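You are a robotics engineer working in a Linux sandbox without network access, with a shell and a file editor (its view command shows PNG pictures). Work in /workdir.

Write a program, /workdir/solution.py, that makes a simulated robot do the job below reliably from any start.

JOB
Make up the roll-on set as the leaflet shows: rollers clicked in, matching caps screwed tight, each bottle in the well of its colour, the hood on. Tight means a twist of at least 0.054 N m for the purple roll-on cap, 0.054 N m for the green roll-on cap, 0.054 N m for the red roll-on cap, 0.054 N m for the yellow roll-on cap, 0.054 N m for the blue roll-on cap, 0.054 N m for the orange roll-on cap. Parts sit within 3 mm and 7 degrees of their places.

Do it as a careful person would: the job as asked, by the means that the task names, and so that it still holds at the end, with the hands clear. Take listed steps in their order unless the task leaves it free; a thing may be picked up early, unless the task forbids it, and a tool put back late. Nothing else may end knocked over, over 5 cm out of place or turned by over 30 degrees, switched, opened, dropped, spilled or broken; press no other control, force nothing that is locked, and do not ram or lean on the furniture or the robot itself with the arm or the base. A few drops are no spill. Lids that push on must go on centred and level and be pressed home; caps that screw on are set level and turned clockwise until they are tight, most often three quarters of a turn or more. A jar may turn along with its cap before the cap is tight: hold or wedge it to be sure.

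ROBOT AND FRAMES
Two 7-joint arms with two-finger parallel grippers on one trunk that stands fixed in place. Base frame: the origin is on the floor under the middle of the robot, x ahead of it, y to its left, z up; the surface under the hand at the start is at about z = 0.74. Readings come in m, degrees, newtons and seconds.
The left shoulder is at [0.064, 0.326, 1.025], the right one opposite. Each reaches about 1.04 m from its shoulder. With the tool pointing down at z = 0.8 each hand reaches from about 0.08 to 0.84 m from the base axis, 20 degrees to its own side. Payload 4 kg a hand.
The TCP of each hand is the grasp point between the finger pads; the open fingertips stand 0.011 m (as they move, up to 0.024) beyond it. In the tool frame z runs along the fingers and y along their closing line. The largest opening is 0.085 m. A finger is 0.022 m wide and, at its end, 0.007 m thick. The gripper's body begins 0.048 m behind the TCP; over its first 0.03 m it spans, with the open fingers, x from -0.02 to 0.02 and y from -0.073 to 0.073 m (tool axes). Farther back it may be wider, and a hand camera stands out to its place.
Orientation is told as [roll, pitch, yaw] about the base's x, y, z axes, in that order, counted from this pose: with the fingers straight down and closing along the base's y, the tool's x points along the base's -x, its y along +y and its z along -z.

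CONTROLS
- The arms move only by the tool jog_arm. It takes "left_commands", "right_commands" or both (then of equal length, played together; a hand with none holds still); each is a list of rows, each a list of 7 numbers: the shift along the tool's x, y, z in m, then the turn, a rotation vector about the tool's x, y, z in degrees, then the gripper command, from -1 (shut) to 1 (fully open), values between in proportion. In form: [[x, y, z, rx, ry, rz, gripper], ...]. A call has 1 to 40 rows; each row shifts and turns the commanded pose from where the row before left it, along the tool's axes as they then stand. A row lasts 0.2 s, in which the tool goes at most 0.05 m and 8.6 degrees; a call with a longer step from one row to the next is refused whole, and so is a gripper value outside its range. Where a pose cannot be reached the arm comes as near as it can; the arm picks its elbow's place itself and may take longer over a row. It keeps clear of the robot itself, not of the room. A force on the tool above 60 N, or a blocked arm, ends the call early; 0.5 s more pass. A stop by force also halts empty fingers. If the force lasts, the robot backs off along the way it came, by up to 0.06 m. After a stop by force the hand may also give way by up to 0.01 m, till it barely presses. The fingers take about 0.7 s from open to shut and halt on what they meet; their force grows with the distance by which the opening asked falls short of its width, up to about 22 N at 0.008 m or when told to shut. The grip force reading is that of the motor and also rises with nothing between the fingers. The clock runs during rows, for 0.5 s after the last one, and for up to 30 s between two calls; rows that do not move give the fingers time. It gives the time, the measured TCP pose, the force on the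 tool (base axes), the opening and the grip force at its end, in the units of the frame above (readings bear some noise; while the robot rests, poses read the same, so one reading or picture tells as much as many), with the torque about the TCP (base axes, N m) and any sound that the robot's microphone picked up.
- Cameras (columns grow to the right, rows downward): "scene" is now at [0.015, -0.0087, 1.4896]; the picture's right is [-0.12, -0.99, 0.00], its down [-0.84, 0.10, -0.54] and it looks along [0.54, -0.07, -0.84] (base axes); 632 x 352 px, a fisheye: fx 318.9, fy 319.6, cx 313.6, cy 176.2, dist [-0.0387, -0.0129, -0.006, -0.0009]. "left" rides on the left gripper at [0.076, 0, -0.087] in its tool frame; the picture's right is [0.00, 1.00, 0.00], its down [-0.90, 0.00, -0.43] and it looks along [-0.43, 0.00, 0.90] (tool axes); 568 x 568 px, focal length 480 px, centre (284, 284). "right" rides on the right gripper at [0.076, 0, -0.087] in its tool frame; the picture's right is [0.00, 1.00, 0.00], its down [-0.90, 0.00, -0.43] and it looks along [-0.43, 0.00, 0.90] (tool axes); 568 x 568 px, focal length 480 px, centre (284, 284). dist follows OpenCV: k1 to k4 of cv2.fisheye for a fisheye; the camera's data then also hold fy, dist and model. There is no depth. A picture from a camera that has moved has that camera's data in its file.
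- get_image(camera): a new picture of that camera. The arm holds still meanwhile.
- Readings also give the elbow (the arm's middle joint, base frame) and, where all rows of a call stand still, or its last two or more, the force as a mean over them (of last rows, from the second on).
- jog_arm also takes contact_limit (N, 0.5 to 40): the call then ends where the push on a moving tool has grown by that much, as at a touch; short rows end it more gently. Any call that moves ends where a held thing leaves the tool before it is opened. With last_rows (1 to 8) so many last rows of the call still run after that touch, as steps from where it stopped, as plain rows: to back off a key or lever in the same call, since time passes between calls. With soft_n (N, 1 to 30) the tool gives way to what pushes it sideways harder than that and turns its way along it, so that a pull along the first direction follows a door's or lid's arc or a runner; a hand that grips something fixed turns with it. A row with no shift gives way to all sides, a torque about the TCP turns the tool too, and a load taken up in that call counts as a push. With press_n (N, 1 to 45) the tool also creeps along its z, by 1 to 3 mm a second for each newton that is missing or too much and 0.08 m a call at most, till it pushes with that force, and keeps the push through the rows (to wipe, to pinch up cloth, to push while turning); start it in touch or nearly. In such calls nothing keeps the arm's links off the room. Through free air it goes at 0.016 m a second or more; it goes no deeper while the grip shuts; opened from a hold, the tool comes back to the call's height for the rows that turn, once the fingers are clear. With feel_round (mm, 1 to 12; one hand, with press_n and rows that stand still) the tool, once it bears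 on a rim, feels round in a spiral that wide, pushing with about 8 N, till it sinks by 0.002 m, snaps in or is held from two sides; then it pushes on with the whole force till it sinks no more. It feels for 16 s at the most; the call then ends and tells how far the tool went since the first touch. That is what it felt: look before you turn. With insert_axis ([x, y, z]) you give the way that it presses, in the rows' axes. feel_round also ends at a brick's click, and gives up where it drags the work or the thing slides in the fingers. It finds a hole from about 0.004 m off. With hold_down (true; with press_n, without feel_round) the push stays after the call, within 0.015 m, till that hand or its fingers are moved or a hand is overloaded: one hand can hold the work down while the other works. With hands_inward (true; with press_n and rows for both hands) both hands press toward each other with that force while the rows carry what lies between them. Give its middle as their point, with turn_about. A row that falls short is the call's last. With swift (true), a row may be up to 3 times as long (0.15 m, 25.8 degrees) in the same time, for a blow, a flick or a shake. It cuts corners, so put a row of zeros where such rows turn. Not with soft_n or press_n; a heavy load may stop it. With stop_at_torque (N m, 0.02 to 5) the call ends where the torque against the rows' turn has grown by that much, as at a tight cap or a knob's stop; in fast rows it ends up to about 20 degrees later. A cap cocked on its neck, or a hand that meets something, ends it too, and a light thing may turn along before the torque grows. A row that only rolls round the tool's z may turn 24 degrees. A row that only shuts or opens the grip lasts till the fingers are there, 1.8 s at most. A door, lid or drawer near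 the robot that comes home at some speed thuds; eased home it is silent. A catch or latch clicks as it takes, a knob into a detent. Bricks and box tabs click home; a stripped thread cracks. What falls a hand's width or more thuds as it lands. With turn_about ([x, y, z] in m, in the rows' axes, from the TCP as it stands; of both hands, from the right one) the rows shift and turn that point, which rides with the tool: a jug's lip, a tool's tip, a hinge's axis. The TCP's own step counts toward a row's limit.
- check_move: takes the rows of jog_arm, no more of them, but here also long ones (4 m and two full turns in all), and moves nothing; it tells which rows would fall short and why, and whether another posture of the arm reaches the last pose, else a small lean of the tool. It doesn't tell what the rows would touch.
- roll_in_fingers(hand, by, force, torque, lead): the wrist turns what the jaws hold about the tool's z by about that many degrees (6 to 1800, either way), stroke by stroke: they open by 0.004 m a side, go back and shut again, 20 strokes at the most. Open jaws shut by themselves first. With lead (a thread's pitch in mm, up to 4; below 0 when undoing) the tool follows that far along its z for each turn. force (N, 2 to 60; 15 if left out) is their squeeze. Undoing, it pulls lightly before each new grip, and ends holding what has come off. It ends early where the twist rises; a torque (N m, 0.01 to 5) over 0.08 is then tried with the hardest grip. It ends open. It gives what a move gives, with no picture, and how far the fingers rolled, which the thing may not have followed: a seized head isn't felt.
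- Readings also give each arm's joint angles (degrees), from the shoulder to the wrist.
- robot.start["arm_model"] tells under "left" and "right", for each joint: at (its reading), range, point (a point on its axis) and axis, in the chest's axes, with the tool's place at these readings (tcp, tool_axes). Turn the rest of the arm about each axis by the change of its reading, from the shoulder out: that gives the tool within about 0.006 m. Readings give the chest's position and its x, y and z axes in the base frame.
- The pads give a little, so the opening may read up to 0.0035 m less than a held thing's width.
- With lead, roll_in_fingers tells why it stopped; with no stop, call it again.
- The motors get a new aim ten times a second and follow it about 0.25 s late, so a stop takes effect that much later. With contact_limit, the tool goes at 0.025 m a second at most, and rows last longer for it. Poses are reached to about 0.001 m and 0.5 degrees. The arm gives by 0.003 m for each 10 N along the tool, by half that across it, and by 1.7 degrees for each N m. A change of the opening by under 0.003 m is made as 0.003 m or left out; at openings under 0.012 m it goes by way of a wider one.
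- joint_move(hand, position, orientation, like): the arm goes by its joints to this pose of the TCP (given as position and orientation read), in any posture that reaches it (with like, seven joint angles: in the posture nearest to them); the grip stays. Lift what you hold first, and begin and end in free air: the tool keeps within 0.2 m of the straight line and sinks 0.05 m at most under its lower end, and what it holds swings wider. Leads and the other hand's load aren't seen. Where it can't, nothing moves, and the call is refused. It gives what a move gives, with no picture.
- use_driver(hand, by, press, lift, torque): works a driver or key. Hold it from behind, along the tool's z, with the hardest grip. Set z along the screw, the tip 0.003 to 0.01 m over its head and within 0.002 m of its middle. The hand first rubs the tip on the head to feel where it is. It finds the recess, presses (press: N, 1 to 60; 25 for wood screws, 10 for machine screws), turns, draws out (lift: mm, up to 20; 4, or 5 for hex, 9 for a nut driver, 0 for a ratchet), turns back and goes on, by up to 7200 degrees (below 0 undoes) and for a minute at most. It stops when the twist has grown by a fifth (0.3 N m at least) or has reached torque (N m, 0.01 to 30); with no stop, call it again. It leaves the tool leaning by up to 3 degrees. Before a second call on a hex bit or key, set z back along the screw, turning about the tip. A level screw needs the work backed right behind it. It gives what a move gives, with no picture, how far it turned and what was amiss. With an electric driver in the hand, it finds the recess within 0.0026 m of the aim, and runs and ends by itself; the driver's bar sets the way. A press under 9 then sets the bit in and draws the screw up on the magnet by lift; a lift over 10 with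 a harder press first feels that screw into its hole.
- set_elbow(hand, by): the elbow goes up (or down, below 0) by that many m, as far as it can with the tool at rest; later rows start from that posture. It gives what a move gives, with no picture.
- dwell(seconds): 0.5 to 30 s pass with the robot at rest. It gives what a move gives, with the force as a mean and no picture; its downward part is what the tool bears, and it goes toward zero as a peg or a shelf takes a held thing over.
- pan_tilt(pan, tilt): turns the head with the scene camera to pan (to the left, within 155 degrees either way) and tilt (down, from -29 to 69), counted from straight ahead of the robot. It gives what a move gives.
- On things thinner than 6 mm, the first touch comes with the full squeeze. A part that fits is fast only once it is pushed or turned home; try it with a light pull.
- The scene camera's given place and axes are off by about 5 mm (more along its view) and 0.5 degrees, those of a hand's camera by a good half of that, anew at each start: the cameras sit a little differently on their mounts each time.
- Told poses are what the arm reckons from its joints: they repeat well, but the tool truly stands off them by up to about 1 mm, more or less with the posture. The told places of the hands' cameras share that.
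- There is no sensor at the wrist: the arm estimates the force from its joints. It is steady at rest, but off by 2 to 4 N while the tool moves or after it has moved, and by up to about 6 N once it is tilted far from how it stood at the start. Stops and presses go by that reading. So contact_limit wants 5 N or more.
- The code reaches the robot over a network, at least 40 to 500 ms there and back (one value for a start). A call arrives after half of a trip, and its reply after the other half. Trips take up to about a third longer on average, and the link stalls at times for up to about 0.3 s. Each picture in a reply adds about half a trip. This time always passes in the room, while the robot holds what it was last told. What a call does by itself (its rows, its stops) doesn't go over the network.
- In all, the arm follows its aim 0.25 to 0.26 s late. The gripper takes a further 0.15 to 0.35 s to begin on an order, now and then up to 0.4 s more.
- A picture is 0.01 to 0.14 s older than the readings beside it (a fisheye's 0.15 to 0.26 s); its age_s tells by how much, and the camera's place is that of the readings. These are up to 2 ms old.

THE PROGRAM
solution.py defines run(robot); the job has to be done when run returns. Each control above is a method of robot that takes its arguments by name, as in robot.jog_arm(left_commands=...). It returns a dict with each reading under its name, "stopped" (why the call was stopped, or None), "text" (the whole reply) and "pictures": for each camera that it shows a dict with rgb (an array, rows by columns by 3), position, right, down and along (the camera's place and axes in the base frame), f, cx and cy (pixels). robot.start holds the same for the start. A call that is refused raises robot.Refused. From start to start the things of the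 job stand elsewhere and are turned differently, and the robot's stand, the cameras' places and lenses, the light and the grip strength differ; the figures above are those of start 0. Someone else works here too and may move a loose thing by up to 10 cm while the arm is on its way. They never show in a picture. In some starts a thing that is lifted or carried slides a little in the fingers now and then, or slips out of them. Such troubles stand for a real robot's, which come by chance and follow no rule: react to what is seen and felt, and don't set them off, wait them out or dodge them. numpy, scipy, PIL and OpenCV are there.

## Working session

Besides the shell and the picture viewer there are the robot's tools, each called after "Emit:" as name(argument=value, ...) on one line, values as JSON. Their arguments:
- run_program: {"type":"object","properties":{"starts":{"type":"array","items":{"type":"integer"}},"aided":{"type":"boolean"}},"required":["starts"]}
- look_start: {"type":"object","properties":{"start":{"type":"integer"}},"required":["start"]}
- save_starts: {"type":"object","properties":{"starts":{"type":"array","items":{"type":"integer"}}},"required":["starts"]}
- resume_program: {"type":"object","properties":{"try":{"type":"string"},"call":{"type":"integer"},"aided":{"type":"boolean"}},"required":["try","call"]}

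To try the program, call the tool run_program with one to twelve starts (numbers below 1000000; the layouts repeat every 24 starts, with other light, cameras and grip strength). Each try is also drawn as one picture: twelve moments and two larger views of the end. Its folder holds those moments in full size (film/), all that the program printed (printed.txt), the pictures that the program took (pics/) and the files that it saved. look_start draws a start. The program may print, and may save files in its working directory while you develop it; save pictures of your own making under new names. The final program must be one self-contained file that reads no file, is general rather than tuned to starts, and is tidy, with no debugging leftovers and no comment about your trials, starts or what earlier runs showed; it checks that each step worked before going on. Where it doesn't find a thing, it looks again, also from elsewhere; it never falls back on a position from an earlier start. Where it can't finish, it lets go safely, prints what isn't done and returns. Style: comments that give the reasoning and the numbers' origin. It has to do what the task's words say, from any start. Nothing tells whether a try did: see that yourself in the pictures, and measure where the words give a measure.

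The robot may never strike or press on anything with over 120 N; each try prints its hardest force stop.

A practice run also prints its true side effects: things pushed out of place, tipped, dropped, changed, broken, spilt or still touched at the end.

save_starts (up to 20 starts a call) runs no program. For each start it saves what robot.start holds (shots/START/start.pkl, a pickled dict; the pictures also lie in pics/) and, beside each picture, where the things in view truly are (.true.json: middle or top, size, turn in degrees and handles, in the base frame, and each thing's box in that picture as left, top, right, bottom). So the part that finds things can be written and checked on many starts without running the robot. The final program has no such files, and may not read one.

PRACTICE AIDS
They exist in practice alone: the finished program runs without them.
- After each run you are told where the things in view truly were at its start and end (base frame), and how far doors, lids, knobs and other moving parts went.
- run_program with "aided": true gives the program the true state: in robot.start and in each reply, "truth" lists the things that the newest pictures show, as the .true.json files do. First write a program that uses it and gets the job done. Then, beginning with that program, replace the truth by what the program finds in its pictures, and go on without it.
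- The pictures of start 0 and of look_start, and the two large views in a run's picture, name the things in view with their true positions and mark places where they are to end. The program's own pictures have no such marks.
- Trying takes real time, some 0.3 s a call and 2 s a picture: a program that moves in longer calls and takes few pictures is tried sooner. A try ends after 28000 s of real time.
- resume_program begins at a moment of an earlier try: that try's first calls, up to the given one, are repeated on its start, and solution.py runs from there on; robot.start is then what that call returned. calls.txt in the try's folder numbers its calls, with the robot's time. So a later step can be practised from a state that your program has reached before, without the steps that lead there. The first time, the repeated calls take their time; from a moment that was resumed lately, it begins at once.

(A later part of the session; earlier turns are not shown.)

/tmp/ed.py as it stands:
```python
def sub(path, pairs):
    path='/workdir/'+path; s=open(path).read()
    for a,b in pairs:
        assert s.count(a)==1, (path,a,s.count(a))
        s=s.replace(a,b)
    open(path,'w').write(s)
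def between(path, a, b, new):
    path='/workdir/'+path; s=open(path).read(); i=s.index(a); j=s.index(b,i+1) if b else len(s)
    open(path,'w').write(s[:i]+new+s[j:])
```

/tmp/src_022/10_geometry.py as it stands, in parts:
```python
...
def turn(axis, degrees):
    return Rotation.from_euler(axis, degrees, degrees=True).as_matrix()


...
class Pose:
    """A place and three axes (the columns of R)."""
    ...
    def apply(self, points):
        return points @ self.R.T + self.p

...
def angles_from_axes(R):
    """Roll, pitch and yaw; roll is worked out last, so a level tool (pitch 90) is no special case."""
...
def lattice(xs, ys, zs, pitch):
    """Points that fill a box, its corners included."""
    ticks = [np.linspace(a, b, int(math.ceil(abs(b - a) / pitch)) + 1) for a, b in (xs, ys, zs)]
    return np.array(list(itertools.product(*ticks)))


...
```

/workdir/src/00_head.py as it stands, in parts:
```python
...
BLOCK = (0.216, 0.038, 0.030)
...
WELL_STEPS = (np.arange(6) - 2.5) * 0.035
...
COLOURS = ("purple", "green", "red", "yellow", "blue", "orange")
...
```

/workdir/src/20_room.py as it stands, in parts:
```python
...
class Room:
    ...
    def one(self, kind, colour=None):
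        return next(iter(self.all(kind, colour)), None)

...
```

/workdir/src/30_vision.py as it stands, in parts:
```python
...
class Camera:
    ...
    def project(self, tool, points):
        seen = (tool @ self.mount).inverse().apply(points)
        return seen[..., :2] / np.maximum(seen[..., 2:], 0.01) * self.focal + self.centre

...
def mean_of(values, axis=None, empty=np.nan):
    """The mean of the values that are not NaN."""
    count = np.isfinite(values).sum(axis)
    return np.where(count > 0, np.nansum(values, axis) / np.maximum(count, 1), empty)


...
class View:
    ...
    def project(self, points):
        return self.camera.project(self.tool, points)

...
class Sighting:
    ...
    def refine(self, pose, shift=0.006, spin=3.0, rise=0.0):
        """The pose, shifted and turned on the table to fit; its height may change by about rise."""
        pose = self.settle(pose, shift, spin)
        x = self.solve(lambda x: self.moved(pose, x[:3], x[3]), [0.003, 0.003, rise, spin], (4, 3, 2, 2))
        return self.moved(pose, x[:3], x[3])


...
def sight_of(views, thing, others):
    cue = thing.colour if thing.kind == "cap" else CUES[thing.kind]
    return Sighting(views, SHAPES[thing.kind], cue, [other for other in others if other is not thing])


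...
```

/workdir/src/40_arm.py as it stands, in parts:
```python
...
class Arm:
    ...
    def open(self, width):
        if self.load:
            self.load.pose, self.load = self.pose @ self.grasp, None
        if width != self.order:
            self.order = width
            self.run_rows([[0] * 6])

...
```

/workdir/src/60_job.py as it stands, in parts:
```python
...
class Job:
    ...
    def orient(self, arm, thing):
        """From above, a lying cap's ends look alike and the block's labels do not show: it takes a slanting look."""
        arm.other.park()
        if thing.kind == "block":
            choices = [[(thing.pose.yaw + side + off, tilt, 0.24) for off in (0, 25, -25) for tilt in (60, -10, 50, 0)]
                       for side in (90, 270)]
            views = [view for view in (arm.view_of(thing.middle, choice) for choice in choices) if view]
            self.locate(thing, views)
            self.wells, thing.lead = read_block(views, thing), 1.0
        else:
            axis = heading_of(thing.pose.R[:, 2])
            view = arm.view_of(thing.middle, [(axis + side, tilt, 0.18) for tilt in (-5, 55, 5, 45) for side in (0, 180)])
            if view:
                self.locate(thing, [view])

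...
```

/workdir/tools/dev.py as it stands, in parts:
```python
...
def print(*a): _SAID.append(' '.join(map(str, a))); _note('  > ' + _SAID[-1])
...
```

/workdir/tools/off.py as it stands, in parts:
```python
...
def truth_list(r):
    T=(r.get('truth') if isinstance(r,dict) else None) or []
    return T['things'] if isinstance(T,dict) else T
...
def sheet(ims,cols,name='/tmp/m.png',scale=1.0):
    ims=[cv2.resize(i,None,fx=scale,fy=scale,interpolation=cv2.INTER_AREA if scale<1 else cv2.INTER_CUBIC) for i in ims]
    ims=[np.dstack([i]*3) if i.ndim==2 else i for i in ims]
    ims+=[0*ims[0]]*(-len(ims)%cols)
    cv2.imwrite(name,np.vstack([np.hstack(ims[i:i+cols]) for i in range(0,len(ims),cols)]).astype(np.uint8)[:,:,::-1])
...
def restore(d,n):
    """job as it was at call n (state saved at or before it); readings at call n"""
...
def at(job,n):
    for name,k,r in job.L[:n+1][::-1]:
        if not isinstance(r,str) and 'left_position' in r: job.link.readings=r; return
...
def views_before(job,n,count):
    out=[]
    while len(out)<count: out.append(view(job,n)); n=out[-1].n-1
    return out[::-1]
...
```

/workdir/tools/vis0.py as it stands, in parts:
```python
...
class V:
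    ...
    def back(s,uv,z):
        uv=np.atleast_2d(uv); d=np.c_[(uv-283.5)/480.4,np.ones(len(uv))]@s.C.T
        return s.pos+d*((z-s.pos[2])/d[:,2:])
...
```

```bash
cd /workdir; sort -k2 -n /tmp/mem.log | tail -2; cat tools/n.sh; grep -v "roll_in\|table\|down \[" runs/023_start0/notes.txt | cut -c1-200 | head -150
```

```text
07:46:26 1462 325:python3.13 321:python3.13 318:python3.13 
07:47:26 1466 335:python3.13 321:python3.13 318:python3.13 
#!/bin/bash
# n.sh RUN [grep -v pattern]
grep -v "stock${2:+\|$2}" /workdir/runs/$1/notes.txt | sed 's/stopped in row \([0-9]*\) (\(.\)[a-z]* hand): the force on the tool changed by as much as was asked; the[ a-z]*/touch r\1 /; s/  */ /g; s/\[ /[/g' | cut -c1-150
survey   (call 0, t=0, real 0, cpu 1)
  missed []
  lead 0.00
  lead 0.13
  stock block(0.381,-0.014), plinth(0.635,0.033), hood(0.747,0.010), purple cap(0.457,-0.225L), green cap(0.626,0.220L), red cap(0.496,0.311L), yellow cap(0.497,-0.043L), blue cap(0.365,-0.278L), oran
fit block None  (call 79, t=157, real 154, cpu 41)
  locate [85] block contrast 0.77 err [ 0.2  0.2 -0.2] yaw 0.3 tilt 0
  align [94] moved [-0.6 -0.1 -0.4] yaw -0.49 contrast 0.74 err [-0.9 -0.4 -0.4] yaw -0.5 tilt 0
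  plan block (0.381,-0.014) left (0, 0, 0) cost 0.0
  locate [100] block contrast 0.67 err [-1.4  0.2  0.3] yaw 0.1 tilt 0
  lowered [121] [ 0.7 -0.3  0.6]
fit bottle purple  (call 123, t=282, real 222, cpu 43)
  plan purple bottle (0.491,0.045) left (0, 0, 0) cost 0.0
  locate [130] purple bottle contrast 0.54 err [-1.2 -0.1 -0.6] tilt 0
  align [145] moved [ 0.5 -1.1 -0. ] yaw -0.00 contrast 0.62 err [-1.4 -1.5  0. ] yaw -0.5 tilt 0
  lowered [150] [ 0.6  0.  -0.6]
fit bottle green  (call 152, t=334, real 256, cpu 45)
  plan green bottle (0.745,0.183) left (60, 0, 0) cost 0.0
  locate [159] green bottle contrast 0.64 err [-1.  -0.8 -0.2] tilt 0
  align [175] moved [ 0.4  0.1 -0.1] yaw -0.00 contrast 0.64 err [-1.1 -0.4  0. ] yaw -0.5 tilt 0
  lowered [182] [-0.4  0.8 -0.3]
fit bottle red  (call 184, t=385, real 288, cpu 47)
  plan red bottle (0.656,0.280) left (0, 0, 0) cost 0.0
  locate [191] red bottle contrast 0.43 err [-0.9 -1.3 -0.4] tilt 0
  align [205] moved [-0.2  0.1 -0.2] yaw -0.00 contrast 0.63 err [-1.3 -1.3  0. ] yaw -0.5 tilt 0
  lowered [212] [ 0.3  0.1 -0.7]
fit bottle yellow  (call 214, t=441, real 322, cpu 49)
  plan yellow bottle (0.558,-0.008) right (0, 0, 0) cost 0.0
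  locate [225] yellow bottle contrast 0.46 err [-0.5 -0.1  0.1] tilt 0
  align [239] moved [ 0.6  1.  -0.2] yaw -0.00 contrast 0.65 err [-0.7 -0.3  0. ] yaw -0.5 tilt 0
  lowered [248] [ 0.1  0.1 -0.2]
fit bottle blue  (call 250, t=513, real 367, cpu 52)
  plan blue bottle (0.513,0.149) right (0, 0, 0) cost 0.0
  locate [257] blue bottle contrast 0.57 err [-0.4  0.2 -0.9] tilt 0
  align [272] moved [ 0.3 -0.  -0.3] yaw -0.00 contrast 0.64 err [-0.5 -0.3  0. ] yaw -0.5 tilt 0
  lowered [279] [-0.1  0.6 -0.7]
fit bottle orange  (call 281, t=570, real 403, cpu 54)
  plan orange bottle (0.713,0.242) left (0, 0, 0) cost 0.0
  locate [292] orange bottle contrast 0.48 err [-0.9 -0.8 -0.4] tilt 0
  align [306] moved [-1.  -0.4  0. ] yaw -0.00 contrast 0.60 err [-1.4 -0.7  0. ] yaw -0.5 tilt 0
  lowered [314] [ 0.4  0.6 -0.2]
fit roller purple  (call 316, t=638, real 447, cpu 56)
  plan roller (0.764,-0.155) right (0, -3, 0) cost 2.0
  locate [329] roller contrast 0.47 err [ 0.1  0.2 -0.6] tilt 90
  align [349] moved [ 1.4  1.1 -0.3] yaw -0.00 contrast 0.64 err [ 0.6 -0.3 -0.3] tilt 0
  lowered [355] [-0.1  0.5  0.7]
press roller purple  (call 357, t=718, real 495, cpu 58)
     [365 jog_arm] stopped in row 21 (right hand): the force on the tool changed by as much as was asked; the ['heard: snap'] z=0.8414 F=[1.9, -3.7, 3.0] 
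fit roller green  (call 367, t=736, real 507, cpu 58)
  plan roller (0.492,0.091) right (0, -3, 0) cost 0.2
  locate [376] roller contrast 0.46 err [ 0.2  0.  -0.1] tilt 90
  align [397] moved [ 0.2  0.6 -0.5] yaw -0.00 contrast 0.54 err [ 0.6  0.8 -0.5] tilt 0
  lowered [405] [0.7 1.  1.3]
press roller green  (call 407, t=807, real 551, cpu 61)
     [415 jog_arm] stopped in row 19 (right hand): the force on the tool changed by as much as was asked; the ['heard: snap'] z=0.8415 F=[1.5, -0.8, 3.7] 
fit roller red  (call 417, t=825, real 563, cpu 62)
  plan roller (0.609,-0.114) right (0, -3, 0) cost 0.1
  locate [426] roller contrast 0.48 err [-0.1  0.   1. ] tilt 90
  align [446] moved [ 0.2 -0.2 -0.1] yaw -0.00 contrast 0.61 err [-0.5  0.1 -0.1] tilt 0
  lowered [452] [0.8 0.1 0.6]
press roller red  (call 454, t=894, real 610, cpu 64)
     [463 jog_arm] stopped in row 19 (right hand): the force on the tool changed by as much as was asked; the ['heard: snap'] z=0.8413 F=[2.5, -2.3, 3.3] 
fit roller yellow  (call 465, t=913, real 622, cpu 65)
  plan roller (0.390,-0.170) right (0, -3, 0) cost 0.1
  locate [474] roller contrast 0.50 err [-0.5 -0.9  0.9] tilt 90
  align [493] moved [ 0.8  0.7 -0.5] yaw -0.00 contrast 0.82 err [ 1.   0.2 -0.5] tilt 0
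  lowered [499] [0.9 0.2 1.5]
press roller yellow  (call 501, t=978, real 663, cpu 67)
     [510 jog_arm] stopped in row 20 (right hand): the force on the tool changed by as much as was asked; the ['heard: snap'] z=0.8413 F=[2.2, -4.1, 2.0] 
fit roller blue  (call 512, t=997, real 675, cpu 68)
  plan ASIDE (0.52,0.08) roller (0.674,-0.119) right (0, 0, 0) cost 4.2
  locate [522] roller contrast 0.43 err [-0.2 -0.3  0.5] tilt 90
fit roller blue  (call 542, t=1055, real 710, cpu 74)
  plan roller (0.521,0.083) right (0, -3, 0) cost 0.1
  locate [549] roller contrast 0.45 err [-0.4  0.1 -0.2] tilt 90
  align [569] moved [ 0.4 -0.3 -0.6] yaw -0.00 contrast 0.65 err [ 1.2  0.4 -0.6] tilt 0
  lowered [576] [0.8 1.1 1.5]
press roller blue  (call 578, t=1115, real 750, cpu 76)
     [587 jog_arm] stopped in row 19 (right hand): the force on the tool changed by as much as was asked; the ['heard: snap'] z=0.8413 F=[2.1, -4.0, 3.4] 
fit roller orange  (call 589, t=1134, real 761, cpu 77)
  DRAG roller
  !! [589] no hand can bring the roller to its place
  > no hand can bring the roller to its place; looking again
survey   (call 597, t=1157, real 775, cpu 81)
  missed []
  lead 0.00
  lead 0.13
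  lead 0.02
  lead 0.00
  lead 0.00
  stock hood(0.747,0.010), purple cap(0.457,-0.224L), green cap(0.626,0.220L), red cap(0.496,0.311L), yellow cap(0.497,-0.043L), blue cap(0.365,-0.278L), orange cap(0.575,0.265L), roller(0.783,-0.239L
fit roller orange  (call 671, t=1295, real 869, cpu 103)
  DRAG roller
  !! [671] no hand can bring the roller to its place
  > no hand can bring the roller to its place; looking again
survey   (call 674, t=1331, real 887, cpu 108)
  missed []
  lead -0.14
  stock hood(0.747,0.010), purple cap(0.457,-0.224L), green cap(0.626,0.220L), red cap(0.496,0.311L), yellow cap(0.497,-0.043L), blue cap(0.365,-0.278L), orange cap(0.575,0.265L), roller(0.784,-0.239L
fit roller orange  (call 747, t=1465, real 977, cpu 128)
  DRAG roller
  plan ASIDE (0.68,0.32) hood (0.747,0.010) left (90, 10, 0) cost 2.2
  locate [757] hood contrast 0.73 err [-1.1 -1.1 -9.3] yaw -0.2 tilt 0
fit roller orange  (call 774, t=1545, real 1021, cpu 134)
  DRAG roller
  locate [783] roller contrast 0.47 err [-0.7 -0.9  0.2] tilt 90
fit roller orange  (call 792, t=1582, real 1047, cpu 140)
  plan ASIDE (0.48,0.08) roller (0.784,-0.215) right (90, 60, 0) cost 19.0
  !! [805] the roller is not where it was
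  > the roller is not where it was; looking again
survey   (call 812, t=1636, real 1083, cpu 149)
  missed []
  lead 1.00
  lead 0.09
  lead 0.03
  lead 0.00
  lead 0.00
  lead 0.00
  stock hood(0.680,0.320), purple cap(0.457,-0.224L), green cap(0.626,0.220L), red cap(0.496,0.311L), yellow cap(0.497,-0.043L), blue cap(0.365,-0.277L), orange cap(0.575,0.265L), roller(0.737,-0.179L
fit roller orange  (call 886, t=1768, real 1176, cpu 169)
  plan ASIDE (0.48,0.12) roller (0.737,-0.179) right (180, 0, 0) cost 8.3
  locate [892] roller contrast 0.37 err [-0.3  1.1  0. ] tilt 90
fit roller orange  (call 913, t=1842, real 1215, cpu 173)
  plan roller (0.478,0.119) left (0, 0, 0) cost 1.4
  locate [923] roller contrast 0.53 err [-1.  -1.   1.3] tilt 90
  align [942] moved [ 0.5  1.4 -0.8] yaw -0.00 contrast 0.73 err [-0.8  0.2 -0.8] tilt 0
  lowered [948] [ 1.3 -1.3  1. ]
press roller orange  (call 950, t=1916, real 1257, cpu 176)
     [958 jog_arm] stopped in row 20 (left hand): the force on the tool changed by as much as was asked; the  ['heard: snap'] z=0.8411 F=[-2.6, 0.9, 3.6] 
fit cap purple  (call 960, t=1934, real 1268, cpu 176)
  lead 0.36
  lead 0.36
  locate [969] purple cap contrast 0.40 err [-0.6  0.4 -0.2] h 1 tilt 90
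  plan purple cap (0.456,-0.225) right (0, -12, 0) cost 0.2
  lead -0.72
  lead 0.75
  locate [976] purple cap contrast 0.46 err [ 0.2  0.  -1.2] h 0 tilt 90
  align [995] moved [ 0.5 -1.2 -0.3] yaw -0.00 contrast 0.51 err [ 0.3 -0.5 -0.3] tilt 0
  inhand [997] w=0.0199 c0 0.36 c 0.32 shift [-0.5 -0.   1.2] spin -3.3 | err [0.5 0.  0.3] tilt 0
  lead 0.00
  lowered [1002] [-0.2  0.2 -0.5]
fit cap green  (call 1004, t=2017, real 1322, cpu 179)
  lead 0.34
  lead 0.34
  locate [1013] green cap contrast 0.48 err [-0.2 -0.7 -0.4] h 1 tilt 90
  plan green cap (0.627,0.220) left (0, -12, 0) cost 0.3
  lead 0.77
  locate [1020] green cap contrast 0.55 err [-0.6 -0.9 -0.6] h 1 tilt 90
  align [1041] moved [-1.   0.1 -0.6] yaw -0.00 contrast 0.32 err [-0.8  0.1 -0.6] tilt 0
  inhand [1043] w=0.0199 c0 0.26 c 0.28 shift [-1.6 -0.   1.9] spin -5.4 | err [ 0.1  0.2 -0.4] tilt 0
```

```bash
cd /workdir; cut -c1-220 runs/023_start1/notes.txt | head -30; echo; sed -n '/^tighten/,$p' runs/023_start6/notes.txt | cut -c1-200 | head -60
```

```text
survey   (call 0, t=0, real 0, cpu 1)
  missed []
  lead 0.52
  lead -0.05
  lead 0.12
  lead -0.09
  lead 0.00
  lead -0.08
  stock block(0.576,0.002), plinth(0.701,-0.075), hood(0.790,-0.021), purple cap(0.591,-0.203L), green cap(0.637,0.099L), red cap(0.524,0.114L), yellow cap(0.806,-0.191L), blue cap(0.513,-0.063L), orange cap(0.805,0.123L
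fit block None  (call 79, t=165, real 155, cpu 41)
  locate [94] block contrast 0.73 err [-0.3 -0.7  0.4] yaw -0.3 tilt 0
  !! [94] the block's labels cannot be read
  > the block's labels cannot be read; looking again
survey   (call 97, t=246, real 191, cpu 41)
  missed []
  lead 0.00
  lead 0.11
  lead 0.15
  lead 0.43
  lead 0.00
  lead 0.06
  stock block(0.576,0.002), hood(0.790,-0.020), purple cap(0.590,-0.203L), green cap(0.637,0.099L), red cap(0.524,0.114L), yellow cap(0.805,-0.191L), blue cap(0.513,-0.064L), orange cap(0.805,0.123L), purple bottle(0.604
fit block None  (call 170, t=389, real 299, cpu 78)
  locate [185] block contrast 0.72 err [-0.  -0.5  0.2] yaw -0.3 tilt 0
  !! [185] the block's labels cannot be read
  > the block's labels cannot be read; looking again
survey   (call 188, t=470, real 331, cpu 79)
  missed []
  lead -0.07
  lead 0.55

tighten cap purple  (call 980, t=1712, real 1180, cpu 116)
  align [994] moved [ 2.6 -0.1 -0.3] yaw -0.00 contrast 0.69 err [ 0.1 -0.7 -0.3] tilt 0
  align [1011] moved [-0.6  0.9 -1.8] yaw -0.00 contrast 0.67 err [-0.9  0.4 -1.4] tilt 8
     [1019 roll_in_fingers]   z=0.8668 F=[-0.8, 1.6, -0.2] 360.0
     [1020 roll_in_fingers] the twist at the wrist rose to the torque asked for  z=0.8648 F=[-0.1, 1.3, 0.5] 341.0
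     [1021 roll_in_fingers] the twist at the wrist rose to the torque asked for  z=0.8649 F=[0.2, 1.3, 0.3] 2.0
  align [1028] moved [-0.5  1.1 -2.6] yaw -0.00 contrast 0.62 err [-1.1  0.7 -2.2] tilt 8
tighten cap green  (call 1036, t=1884, real 1311, cpu 118)
  align [1050] moved [ 0.5 -0.1 -1.1] yaw -0.00 contrast 0.61 err [ 0.9  0.3 -1.1] tilt 0
  align [1067] moved [-0.8  0.4 -1.3] yaw -0.00 contrast 0.57 err [-0.3 -0.1 -1. ] tilt 8
     [1074 roll_in_fingers]   z=0.8668 F=[-0.8, -0.4, 1.5] 360.0
     [1075 roll_in_fingers]   z=0.8654 F=[-2.4, 0.1, 1.9] 360.0
     [1076 roll_in_fingers] the twist at the wrist rose to the torque asked for  z=0.8654 F=[-1.1, 1.3, 0.4] 1.0
     [1077 roll_in_fingers] the twist at the wrist rose to the torque asked for  z=0.8652 F=[-1.8, 2.5, -0.1] 2.0
  align [1083] moved [-0.8  0.  -1.4] yaw -0.00 contrast 0.54 err [ 0.4 -0.5 -1. ] tilt 8
tighten cap red  (call 1091, t=2057, real 1446, cpu 120)
  align [1098] moved [-1.7 -0.2 -1. ] yaw 0.00 contrast 0.62 err [-0.6  0.1 -1. ] tilt 0
  align [1116] moved [ 0.1 -0.  -1. ] yaw 0.00 contrast 0.66 err [-0.6  0.2 -1.4] tilt 6
     [1123 roll_in_fingers]   z=0.8670 F=[-1.6, 1.3, 1.7] 360.0
     [1124 roll_in_fingers] the twist at the wrist rose to the torque asked for  z=0.8645 F=[-3.8, -0.9, 0.3] 351.0
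     [1125 roll_in_fingers] the twist at the wrist rose to the torque asked for  z=0.8642 F=[-1.8, 1.3, -0.1] 2.0
  align [1131] moved [ 0.  -0.2 -1.6] yaw 0.00 contrast 0.65 err [-0.1  0.  -1.9] tilt 6
tighten cap yellow  (call 1139, t=2206, real 1570, cpu 122)
  align [1146] moved [-0.   0.2 -0.9] yaw 0.00 contrast 0.87 err [-0.5 -0.7 -0.9] tilt 0
  align [1163] moved [ 0.4 -0.1  0.1] yaw 0.00 contrast 0.74 err [ 0.2 -0.7 -1.1] tilt 4
     [1170 roll_in_fingers]   z=0.8682 F=[-1.6, 1.8, 0.5] 360.0
     [1171 roll_in_fingers] the twist at the wrist rose to the torque asked for  z=0.8664 F=[-3.1, 1.4, 1.4] 341.0
     [1172 roll_in_fingers] the twist at the wrist rose to the torque asked for  z=0.8666 F=[-2.9, 1.3, 3.1] 2.0
  align [1178] moved [-0.1 -0.1 -0.1] yaw 0.00 contrast 0.69 err [-0.9 -0.7 -1.2] tilt 4
tighten cap blue  (call 1186, t=2352, real 1695, cpu 124)
  align [1193] moved [-0.4 -0.  -0.7] yaw 0.00 contrast 0.49 err [-0.6 -0.7 -0.7] tilt 0
  align [1210] moved [ 0.5 -0.8 -0.3] yaw 0.00 contrast 0.57 err [-0.5 -0.5 -1.4] tilt 2
     [1217 roll_in_fingers]   z=0.8685 F=[-2.1, 1.7, 0.3] 360.0
     [1218 roll_in_fingers]   z=0.8664 F=[-1.0, 1.2, 1.8] 360.0
     [1219 roll_in_fingers] the twist at the wrist rose to the torque asked for  z=0.8664 F=[-1.9, 0.4, 0.4] 2.0
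     [1220 roll_in_fingers] the twist at the wrist rose to the torque asked for  z=0.8667 F=[-3.8, -1.4, -1.0] 2.0
  align [1226] moved [ 1.  -0.7 -0.1] yaw 0.00 contrast 0.50 err [ 0.2 -0.4 -1.1] tilt 2
tighten cap orange  (call 1234, t=2504, real 1832, cpu 125)
  align [1241] moved [ 1.  -0.3 -1.3] yaw 0.00 contrast 0.86 err [ 0.5  0.  -1.3] tilt 0
  align [1259] moved [-1.3 -0.3 -1.3] yaw 0.00 contrast 0.76 err [-0.7 -0.3 -1.3] tilt 0
     [1266 roll_in_fingers]   z=0.8669 F=[-4.5, -1.3, -1.0] 360.0
     [1267 roll_in_fingers] the twist at the wrist rose to the torque asked for  z=0.8646 F=[-1.9, 0.0, -1.0] 341.0
     [1268 roll_in_fingers] the twist at the wrist rose to the torque asked for  z=0.8643 F=[-1.7, -0.1, 0.3] 2.0
  align [1274] moved [-1.1 -0.5 -0.5] yaw 0.00 contrast 0.77 err [-0.6 -0.5 -0.5] tilt 0
fit hood None  (call 1282, t=2651, real 1955, cpu 127)
  align [1294] moved [ 0.6 -0.3  0.3] yaw -0.27 contrast 0.54 err [0.1 0.1 0.3] yaw 0.4 tilt 0
  plan hood (0.830,-0.120) right (90, 20, 0) cost 1.8
  locate [1300] hood contrast 0.96 err [-0.6 -0.  -9.6] yaw -0.2 tilt 0
  down [1323] -0.5
  lowered [1323] [-0.  -0.1 -0.5]
```

```bash
cd /workdir; cat tools/off.py; ls runs/023_start1/pics | sed -n 20,32p
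```

```text
import pickle,glob,sys,time,os
for _f in sorted(glob.glob('/workdir/src/*.py')): exec(compile(open(_f).read(),_f,'exec'))
np.set_printoptions(precision=4,suppress=True,linewidth=190)
def readlog(d):
    out=[]
    with open(f'/workdir/runs/{d}/log.pkl','rb') as f:
        while True:
            try: out.append(pickle.load(f))
            except (EOFError,pickle.UnpicklingError): return out
class FakeRobot:
    class Refused(Exception): pass
    def __init__(s,start): s.start=start
def truth_list(r):
    T=(r.get('truth') if isinstance(r,dict) else None) or []
    return T['things'] if isinstance(T,dict) else T
def load(d):
    L=readlog(d); link=Link(FakeRobot(L[0][2])); room=Room(); arms={n:Arm(link,room,n) for n in ('left','right')}
    views=[]; truth={}
    for i,(name,k,r) in enumerate(L):
        if isinstance(r,str): continue
        if 'left_position' in r: link.readings=r
        for t in truth_list(r): truth[(t['name'],)+(tuple(t['centre']) if 'insert' in t['name'] else ())]=t
        if name=='get_image' and k['camera']!='scene':
            a=arms[k['camera']]; v=View(r['pictures'][a.name]['rgb'],a.camera,a.pose,a.camera.blind(a.width)); v.arm=a.name; v.rgb=r["pictures"][a.name]["rgb"]; v.n=i; v.truth=truth_list(r); v.width=a.width; views.append(v)
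    return views,list(truth.values()),arms
def sheet(ims,cols,name='/tmp/m.png',scale=1.0):
    ims=[cv2.resize(i,None,fx=scale,fy=scale,interpolation=cv2.INTER_AREA if scale<1 else cv2.INTER_CUBIC) for i in ims]
    ims=[np.dstack([i]*3) if i.ndim==2 else i for i in ims]
    ims+=[0*ims[0]]*(-len(ims)%cols)
    cv2.imwrite(name,np.vstack([np.hstack(ims[i:i+cols]) for i in range(0,len(ims),cols)]).astype(np.uint8)[:,:,::-1])
def tagged(d):
    V,T,A=load(d); learn_wood(V[:14]); tags={}
    for l in open(f'/workdir/runs/{d}/printed.txt'):
        w=l.split()
        if w and w[0]=='VIEW': tags[int(w[1])]=' '.join(w[2:-4])
    for v in V: v.tag=tags.get(v.n,'survey')
    return V,T,A
def tpose(T,key):
    t=[t for t in T if key in t['name']][0]; return standing(t['centre'][0],t['centre'][1],TABLE,t['yaw'])
def draw(v,shape,pose,im=None,col=(255,0,255)):
    im=v.rgb.copy() if im is None else im
    pts,_=outline(v,shape,pose)
    for u in np.round(v.project(pose.apply(pts))).astype(int)[::2]:
        if 0<=u[0]<568 and 0<=u[1]<568: im[u[1],u[0]]=col
    return im
def calibrated(d):
    V,T,A=tagged(d)
    for n,a in A.items():
        t=tpose(T,'block'); calibrate(a.camera,[v for v in V if v.tag=='block' and v.arm==n]+facing([v for v in V[:14] if v.arm==n],t.p,2),t)
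    return V,T,A
def restore(d,n):
    """job as it was at call n (state saved at or before it); readings at call n"""
    L=readlog(d); job=Job(FakeRobot(L[0][2]))
    ks=sorted(int(f.split('state')[1][:-4]) for f in glob.glob(f'/workdir/runs/{d}/state*.pkl')); k=max([k for k in ks if k<=n] or ks[:1])
    st=pickle.load(open(f'/workdir/runs/{d}/state{k}.pkl','rb')); room=job.room
    for dd in st['things']:
        t=Thing(dd['kind'],None); t.__dict__.update(dd); t.pose=Pose(*dd['pose']); room.things.append(t)
    room.foreign=np.load(f'/workdir/runs/{d}/'+st['foreign']).astype(np.float32); room.table=st['table']; job.wells=st['wells']; job.calibrated=True
    for a,(p,R,w) in zip(job.arms,st['cams']): a.camera.mount=Pose(p,R); a.camera.wood=w
    job.L=L; at(job,n); return job
def at(job,n):
    for name,k,r in job.L[:n+1][::-1]:
        if not isinstance(r,str) and 'left_position' in r: job.link.readings=r; return
def view(job,n,load=None,at_load=False):
    while job.L[n][0]!='get_image': n-=1
    at(job,n); name,k,r=job.L[n]; a=job.arms[k['camera']=='right']; rgb=r['pictures'][a.name]['rgb']
    v=View(rgb,a.camera,SLIDING if at_load else a.pose,a.camera.blind(a.width,load)); v.rgb=rgb; v.n=n; v.truth=truth_list(r); v.arm=a; v.width=a.width; return v
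def views_before(job,n,count):
    out=[]
    while len(out)<count: out.append(view(job,n)); n=out[-1].n-1
    return out[::-1]
def grey(x,lo=0,hi=1): return np.clip((np.nan_to_num(x,nan=lo)-lo)/(hi-lo)*255,0,255).astype(np.uint8)
038_left.png
042_left.json
042_left.png
046_left.json
046_left.png
056_right.json
056_right.png
060_right.json
060_right.png
068_right.json
068_right.png
073_right.json
073_right.png
```

```bash
cd /workdir; cat > /tmp/a1.py <<'E'
exec(open('/workdir/tools/off.py').read())
job=restore('023_start1',94)
V=views_before(job,94,2)
b=job.room.one('block')
for v in V: print(v.n, v.arm.name, v.tool.p, angles_from_axes(v.tool.R))
b.pose=sight_of(V,b,job.room.things).refine(b.pose,0.006,2,0.0006)
poses = [b.pose, b.pose @ Pose([0, 0, 0], turn("z", 180))]
votes = np.zeros((2, len(COLOURS), len(WELL_STEPS)))
label = lattice((-0.007, 0.007), (-BLOCK[1] / 2, -BLOCK[1] / 2), (0.017, 0.023), 0.003)
ims=[v.rgb.copy() for v in V]
for (side, pose), (view,im) in itertools.product(enumerate(poses), zip(V,ims)):
    sight = view.eye - pose.apply(label[0])
    frontal = max(0, -sight @ pose.R[:, 1] / np.linalg.norm(sight) - 0.15)
    points = pose.apply(label + np.outer(WELL_STEPS, [1, 0, 0])[:, None])
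    votes[side] += [mean_of(view.at(colour, points), 1, 0.0) * frontal for colour in COLOURS]
    if frontal>0:
        for u in np.round(view.project(points.reshape(-1,3))).astype(int): 
            if 0<=u[0]<568 and 0<=u[1]<568: im[u[1],u[0]]=(255,0,255)
print(votes)
sheet(ims,2)
E
OMP_NUM_THREADS=1 python /tmp/a1.py
```

```text
88 left [0.4776 0.004  0.8446] [-0.09999999999999984, 59.89999999999999, 178.5]
94 left [0.5258 0.0014 0.8785] [0.09999999999999999, -9.999999999999998, -1.4]
[[[0.     0.     0.     0.     0.     0.    ]
  [0.     0.     0.     0.     0.     0.    ]
  [0.009  0.0078 0.0071 0.0069 0.0088 0.0074]
  [0.124  0.1284 0.1293 0.1263 0.1142 0.1235]
  [0.     0.     0.     0.     0.     0.    ]
  [0.1681 0.1709 0.1842 0.2008 0.2042 0.2068]]

 [[0.     0.     0.     0.     0.     0.    ]
  [0.     0.     0.     0.     0.     0.    ]
  [0.     0.     0.     0.     0.     0.    ]
  [0.     0.     0.     0.     0.     0.    ]
  [0.     0.     0.     0.     0.     0.    ]
  [0.     0.     0.     0.     0.     0.    ]]]
```

View /tmp/m.png

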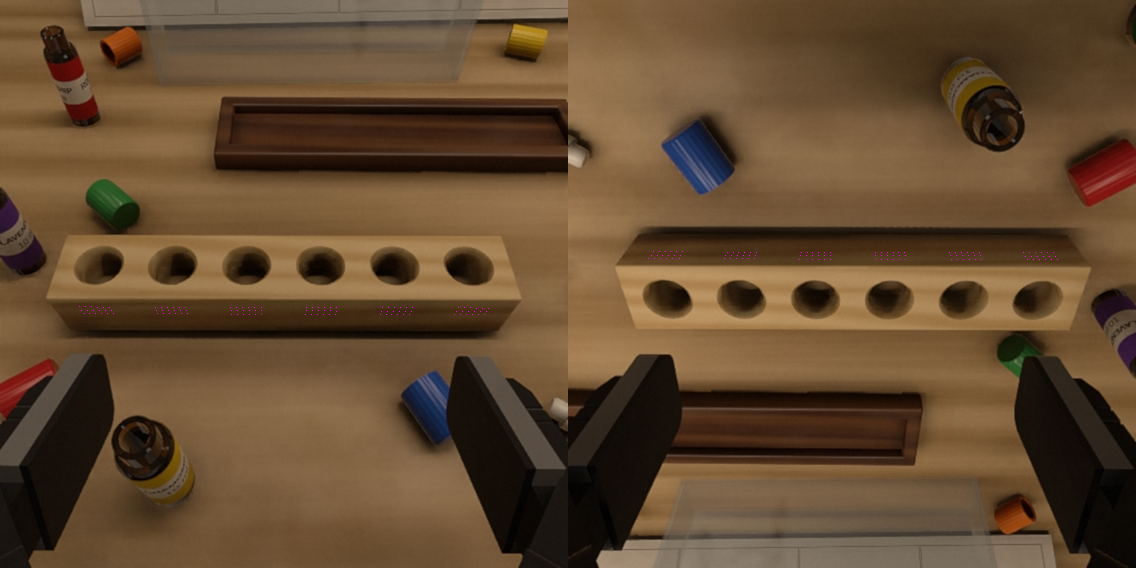

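```bash
cd /workdir; cat > /tmp/e1.py <<'E'
exec(open('/tmp/ed.py').read())
sub('src/60_job.py',[("""            choices = [[(thing.pose.yaw + side + off, tilt, 0.24) for off in (0, 25, -25) for tilt in (60, -10, 50, 0)]
                       for side in (90, 270)]
""","""            # A face shows to a hand that leans toward it, or to one beyond it whose camera looks back.
            ways = ((0, 60), (180, -10), (0, 50), (180, 0))
            choices = [[(thing.pose.yaw + side + off + back, tilt, 0.24) for off in (0, 25, -25) for back, tilt in ways]
                       for side in (90, 270)]
""")])
E
python /tmp/e1.py
cat > /tmp/a2.py <<'E'
exec(open('/workdir/tools/off.py').read())
job=restore('023_start0',805)
for i in range(774,813):
    name,k,r=job.L[i]
    if isinstance(r,str): print(i,name,r[:80]); continue
    t=[x for x in truth_list(r) if 'insert' in x['name'] and x['centre'][2]<0.76]
    print(i,name,round(r['t'],1),r.get('right_position'),r.get('right_orientation'),r.get('right_wrist_force'),(r.get('stopped') or '')[:30],[(x['centre'],x['yaw']) for x in t])
V=views_before(job,783,2)+views_before(job,805,2)
sheet([v.rgb for v in V],2)
E
OMP_NUM_THREADS=1 python /tmp/a2.py
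```

```text
774 jog_arm 1544.8 [0.3301, -0.4693, 1.04] [-0.1, 15.3, 159.6] [0.0, -1.0, -0.1]  [([0.784, -0.239, 0.746], 87.0)]
775 jog_arm 1551.6 [0.3301, -0.4693, 1.04] [-0.1, 15.3, 159.6] [-0.1, -0.9, -0.1]  [([0.784, -0.239, 0.746], 87.0)]
776 jog_arm 1552.9 [0.3301, -0.4693, 1.04] [-0.1, 15.3, 159.6] [0.0, -0.9, 0.0]  [([0.784, -0.239, 0.746], 87.0)]
777 joint_move 1555.6 [0.3301, -0.4694, 1.04] [-0.1, 15.3, 159.6] [-0.1, -0.8, 0.1]  [([0.784, -0.239, 0.746], 87.0)]
778 joint_move 1559.5 [0.3301, -0.4693, 1.04] [-0.1, 15.3, 159.6] [-0.3, -0.5, 0.2]  [([0.784, -0.239, 0.746], 87.0)]
779 joint_move 1561.2 [0.3301, -0.4693, 1.04] [-0.1, 15.3, 159.6] [-0.3, -0.5, 0.2]  [([0.784, -0.239, 0.746], 87.0)]
780 jog_arm 1562.8 [0.3301, -0.4693, 1.04] [-0.1, 15.3, 159.6] [-0.2, -0.5, 0.2]  [([0.784, -0.239, 0.746], 87.0)]Traceback (most recent call last):
  File "/tmp/a2.py", line 7, in <module>
    print(i,name,round(r['t'],1),r.get('right_position'),r.get('right_orientation'),r.get('right_wrist_force'),(r.get('stopped') or '')[:30],[(x['centre'],x['yaw']) for x in t])
                       ~^^^^^
KeyError: 't'
```

View /tmp/m.png

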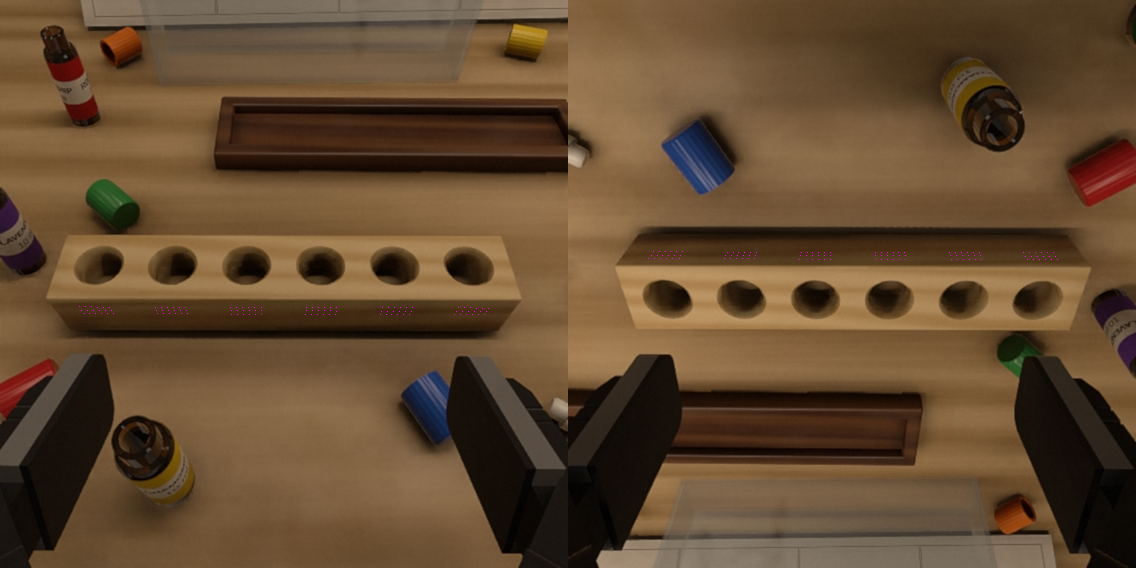

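```bash
cd /workdir; cat > /tmp/a2.py <<'E'
exec(open('/workdir/tools/off.py').read())
job=restore('023_start0',805)
for i in range(781,813):
    name,k,r=job.L[i]
    if isinstance(r,str): print(i,name,r[:80]); continue
    t=[x for x in truth_list(r) if 'insert' in x['name'] and x['centre'][2]<0.76]
    h='left' if 'left_commands' in k or k.get('hand')=='left' or k.get('camera')=='left' else 'right'
    print(i,name[:5],h[0],r.get('t'),r.get(h+'_position'),r.get(h+'_orientation'),r.get(h+'_wrist_force'),(r.get('stopped') or '')[:17],[(x['centre'],x['yaw']) for x in t])
V=views_before(job,783,2)+views_before(job,805,2)
sheet([v.rgb for v in V],2,scale=0.8)
E
OMP_NUM_THREADS=1 python /tmp/a2.py
```

```text
781 get_i l None None None None  [([0.784, -0.239, 0.746], 87.0)]
782 jog_a l 1565.0 [0.69, -0.2228, 0.8074] [-0.1, 69.8, 147.4] [-2.0, 1.4, -0.4]  [([0.784, -0.239, 0.746], 87.0)]
783 get_i l None None None None  [([0.784, -0.239, 0.746], 87.0)]
784 jog_a l 1567.2 [0.7199, -0.2004, 0.7913] [-0.8, 70.2, 146.9] [-2.0, 1.0, -0.5]  [([0.784, -0.239, 0.746], 87.0)]
785 jog_a l 1568.4 [0.7432, -0.2161, 0.7892] [1.1, 70.0, 148.6] [-1.7, 0.7, -0.3]  [([0.744, -0.188, 0.747], 0.0)]
786 jog_a l 1570.5 [0.7626, -0.2282, 0.7785] [-0.3, 69.7, 146.8] [-1.6, 0.8, -0.1]  [([0.737, -0.18, 0.747], 0.0)]
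787 jog_a l 1571.8 [0.7647, -0.2295, 0.7793] [-0.9, 70.2, 146.8] [-2.0, 1.0, -0.6]  [([0.737, -0.18, 0.747], 0.0)]
788 jog_a l 1573.0 [0.7652, -0.2304, 0.7778] [0.6, 69.9, 148.1] [-2.2, 0.6, 0.1]  [([0.737, -0.18, 0.747], 0.0)]
789 jog_a l 1574.2 [0.7672, -0.2308, 0.7782] [0.0, 70.4, 147.5] [-2.4, 0.8, -0.7]  [([0.737, -0.18, 0.747], 0.0)]
790 jog_a l 1577.1 [0.7674, -0.2315, 0.7686] [0.6, 69.9, 148.1] [-1.0, 0.2, -1.2]  [([0.737, -0.18, 0.747], 0.0)]
791 jog_a l 1578.3 [0.7674, -0.2315, 0.7688] [0.6, 69.9, 148.1] [-1.1, 0.1, -1.2]  [([0.737, -0.18, 0.747], 0.0)]
792 jog_a l 1582.5 [0.7687, -0.2056, 0.7864] [0.1, 70.0, 147.3] [-2.8, 0.2, -1.7]  [([0.737, -0.18, 0.747], 0.0)]
793 jog_a l 1592.6 [0.7679, -0.2066, 0.9364] [0.2, 70.0, 147.3] [-1.6, 0.4, -1.1]  [([0.737, -0.18, 0.747], 0.0)]
794 joint l 1595.9 [0.7684, 0.0766, 0.969] [38.2, 40.0, -167.7] [-1.3, -0.5, -1.5]  [([0.737, -0.18, 0.747], 0.0)]
795 joint l 1600.9 [0.4267, 0.4092, 1.048] [13.6, 19.0, -164.3] [0.9, -0.5, -0.6]  [([0.737, -0.18, 0.747], 0.0)]
796 joint l 1602.9 [0.3302, 0.4702, 1.0403] [0.2, 14.9, -159.9] [0.8, -0.7, -0.3]  [([0.737, -0.18, 0.747], 0.0)]
797 jog_a l 1604.1 [0.3301, 0.4702, 1.0403] [-0.3, 15.1, -160.0] [0.8, -0.3, -0.1]  [([0.737, -0.18, 0.747], 0.0)]
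798 jog_a r 1606.3 [0.3301, -0.4693, 1.04] [-0.1, 15.3, 159.6] [-0.4, -0.4, -0.7]  [([0.737, -0.18, 0.747], 0.0)]
799 joint r 1609.1 [0.4699, -0.3488, 1.0045] [-19.2, 19.3, 165.4] [1.0, -1.8, 0.5]  [([0.737, -0.18, 0.747], 0.0)]
800 joint r 1613.9 [0.6893, -0.1807, 0.8875] [-26.3, 44.7, 156.9] [1.4, -1.8, -0.7]  [([0.737, -0.18, 0.747], 0.0)]
801 joint r 1616.0 [0.7081, -0.1762, 0.8545] [-0.3, 60.1, 176.5] [1.4, -1.6, -0.8]  [([0.737, -0.18, 0.747], 0.0)]
802 jog_a r 1617.5 [0.707, -0.1752, 0.8097] [0.5, 60.0, 177.2] [1.5, -3.0, -2.2]  [([0.737, -0.18, 0.747], 0.0)]
803 get_i r None None None None  [([0.737, -0.18, 0.747], 0.0)]
804 jog_a r 1619.6 [0.7041, -0.2462, 0.8097] [-0.4, 60.0, 176.4] [1.6, -2.8, 0.5]  [([0.737, -0.18, 0.747], 0.0)]
805 get_i r None None None None  [([0.737, -0.18, 0.747], 0.0)]
806 jog_a r 1621.7 [0.7041, -0.2458, 0.8094] [-0.3, 59.9, 176.4] [1.6, -2.8, 0.5]  [([0.737, -0.18, 0.747], 0.0)]
807 jog_a r 1623.9 [0.6615, -0.2428, 0.8341] [-0.3, 59.9, 176.4] [2.4, -1.7, 0.3]  [([0.737, -0.18, 0.747], 0.0)]
808 jog_a r 1625.2 [0.6614, -0.2431, 0.8501] [-0.3, 60.0, 176.5] [1.4, -1.4, -1.0]  [([0.737, -0.18, 0.747], 0.0)]
809 joint r 1627.7 [0.6302, -0.2277, 0.8949] [-31.1, 39.4, 154.1] [2.4, -3.4, -1.8]  [([0.737, -0.18, 0.747], 0.0)]
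810 joint r 1632.3 [0.4208, -0.3772, 1.004] [-13.4, 17.7, 165.3] [1.0, -1.9, -0.2]  [([0.737, -0.18, 0.747], 0.0)]
811 joint r 1634.4 [0.3305, -0.4701, 1.0402] [0.0, 15.0, 159.9] [-1.5, -0.5, 2.0]  [([0.737, -0.18, 0.747], 0.0)]
812 jog_a r 1635.6 [0.3297, -0.4699, 1.0402] [0.0, 14.9, 160.0] [-1.2, -0.9, 1.7]  [([0.737, -0.18, 0.747], 0.0)]
```

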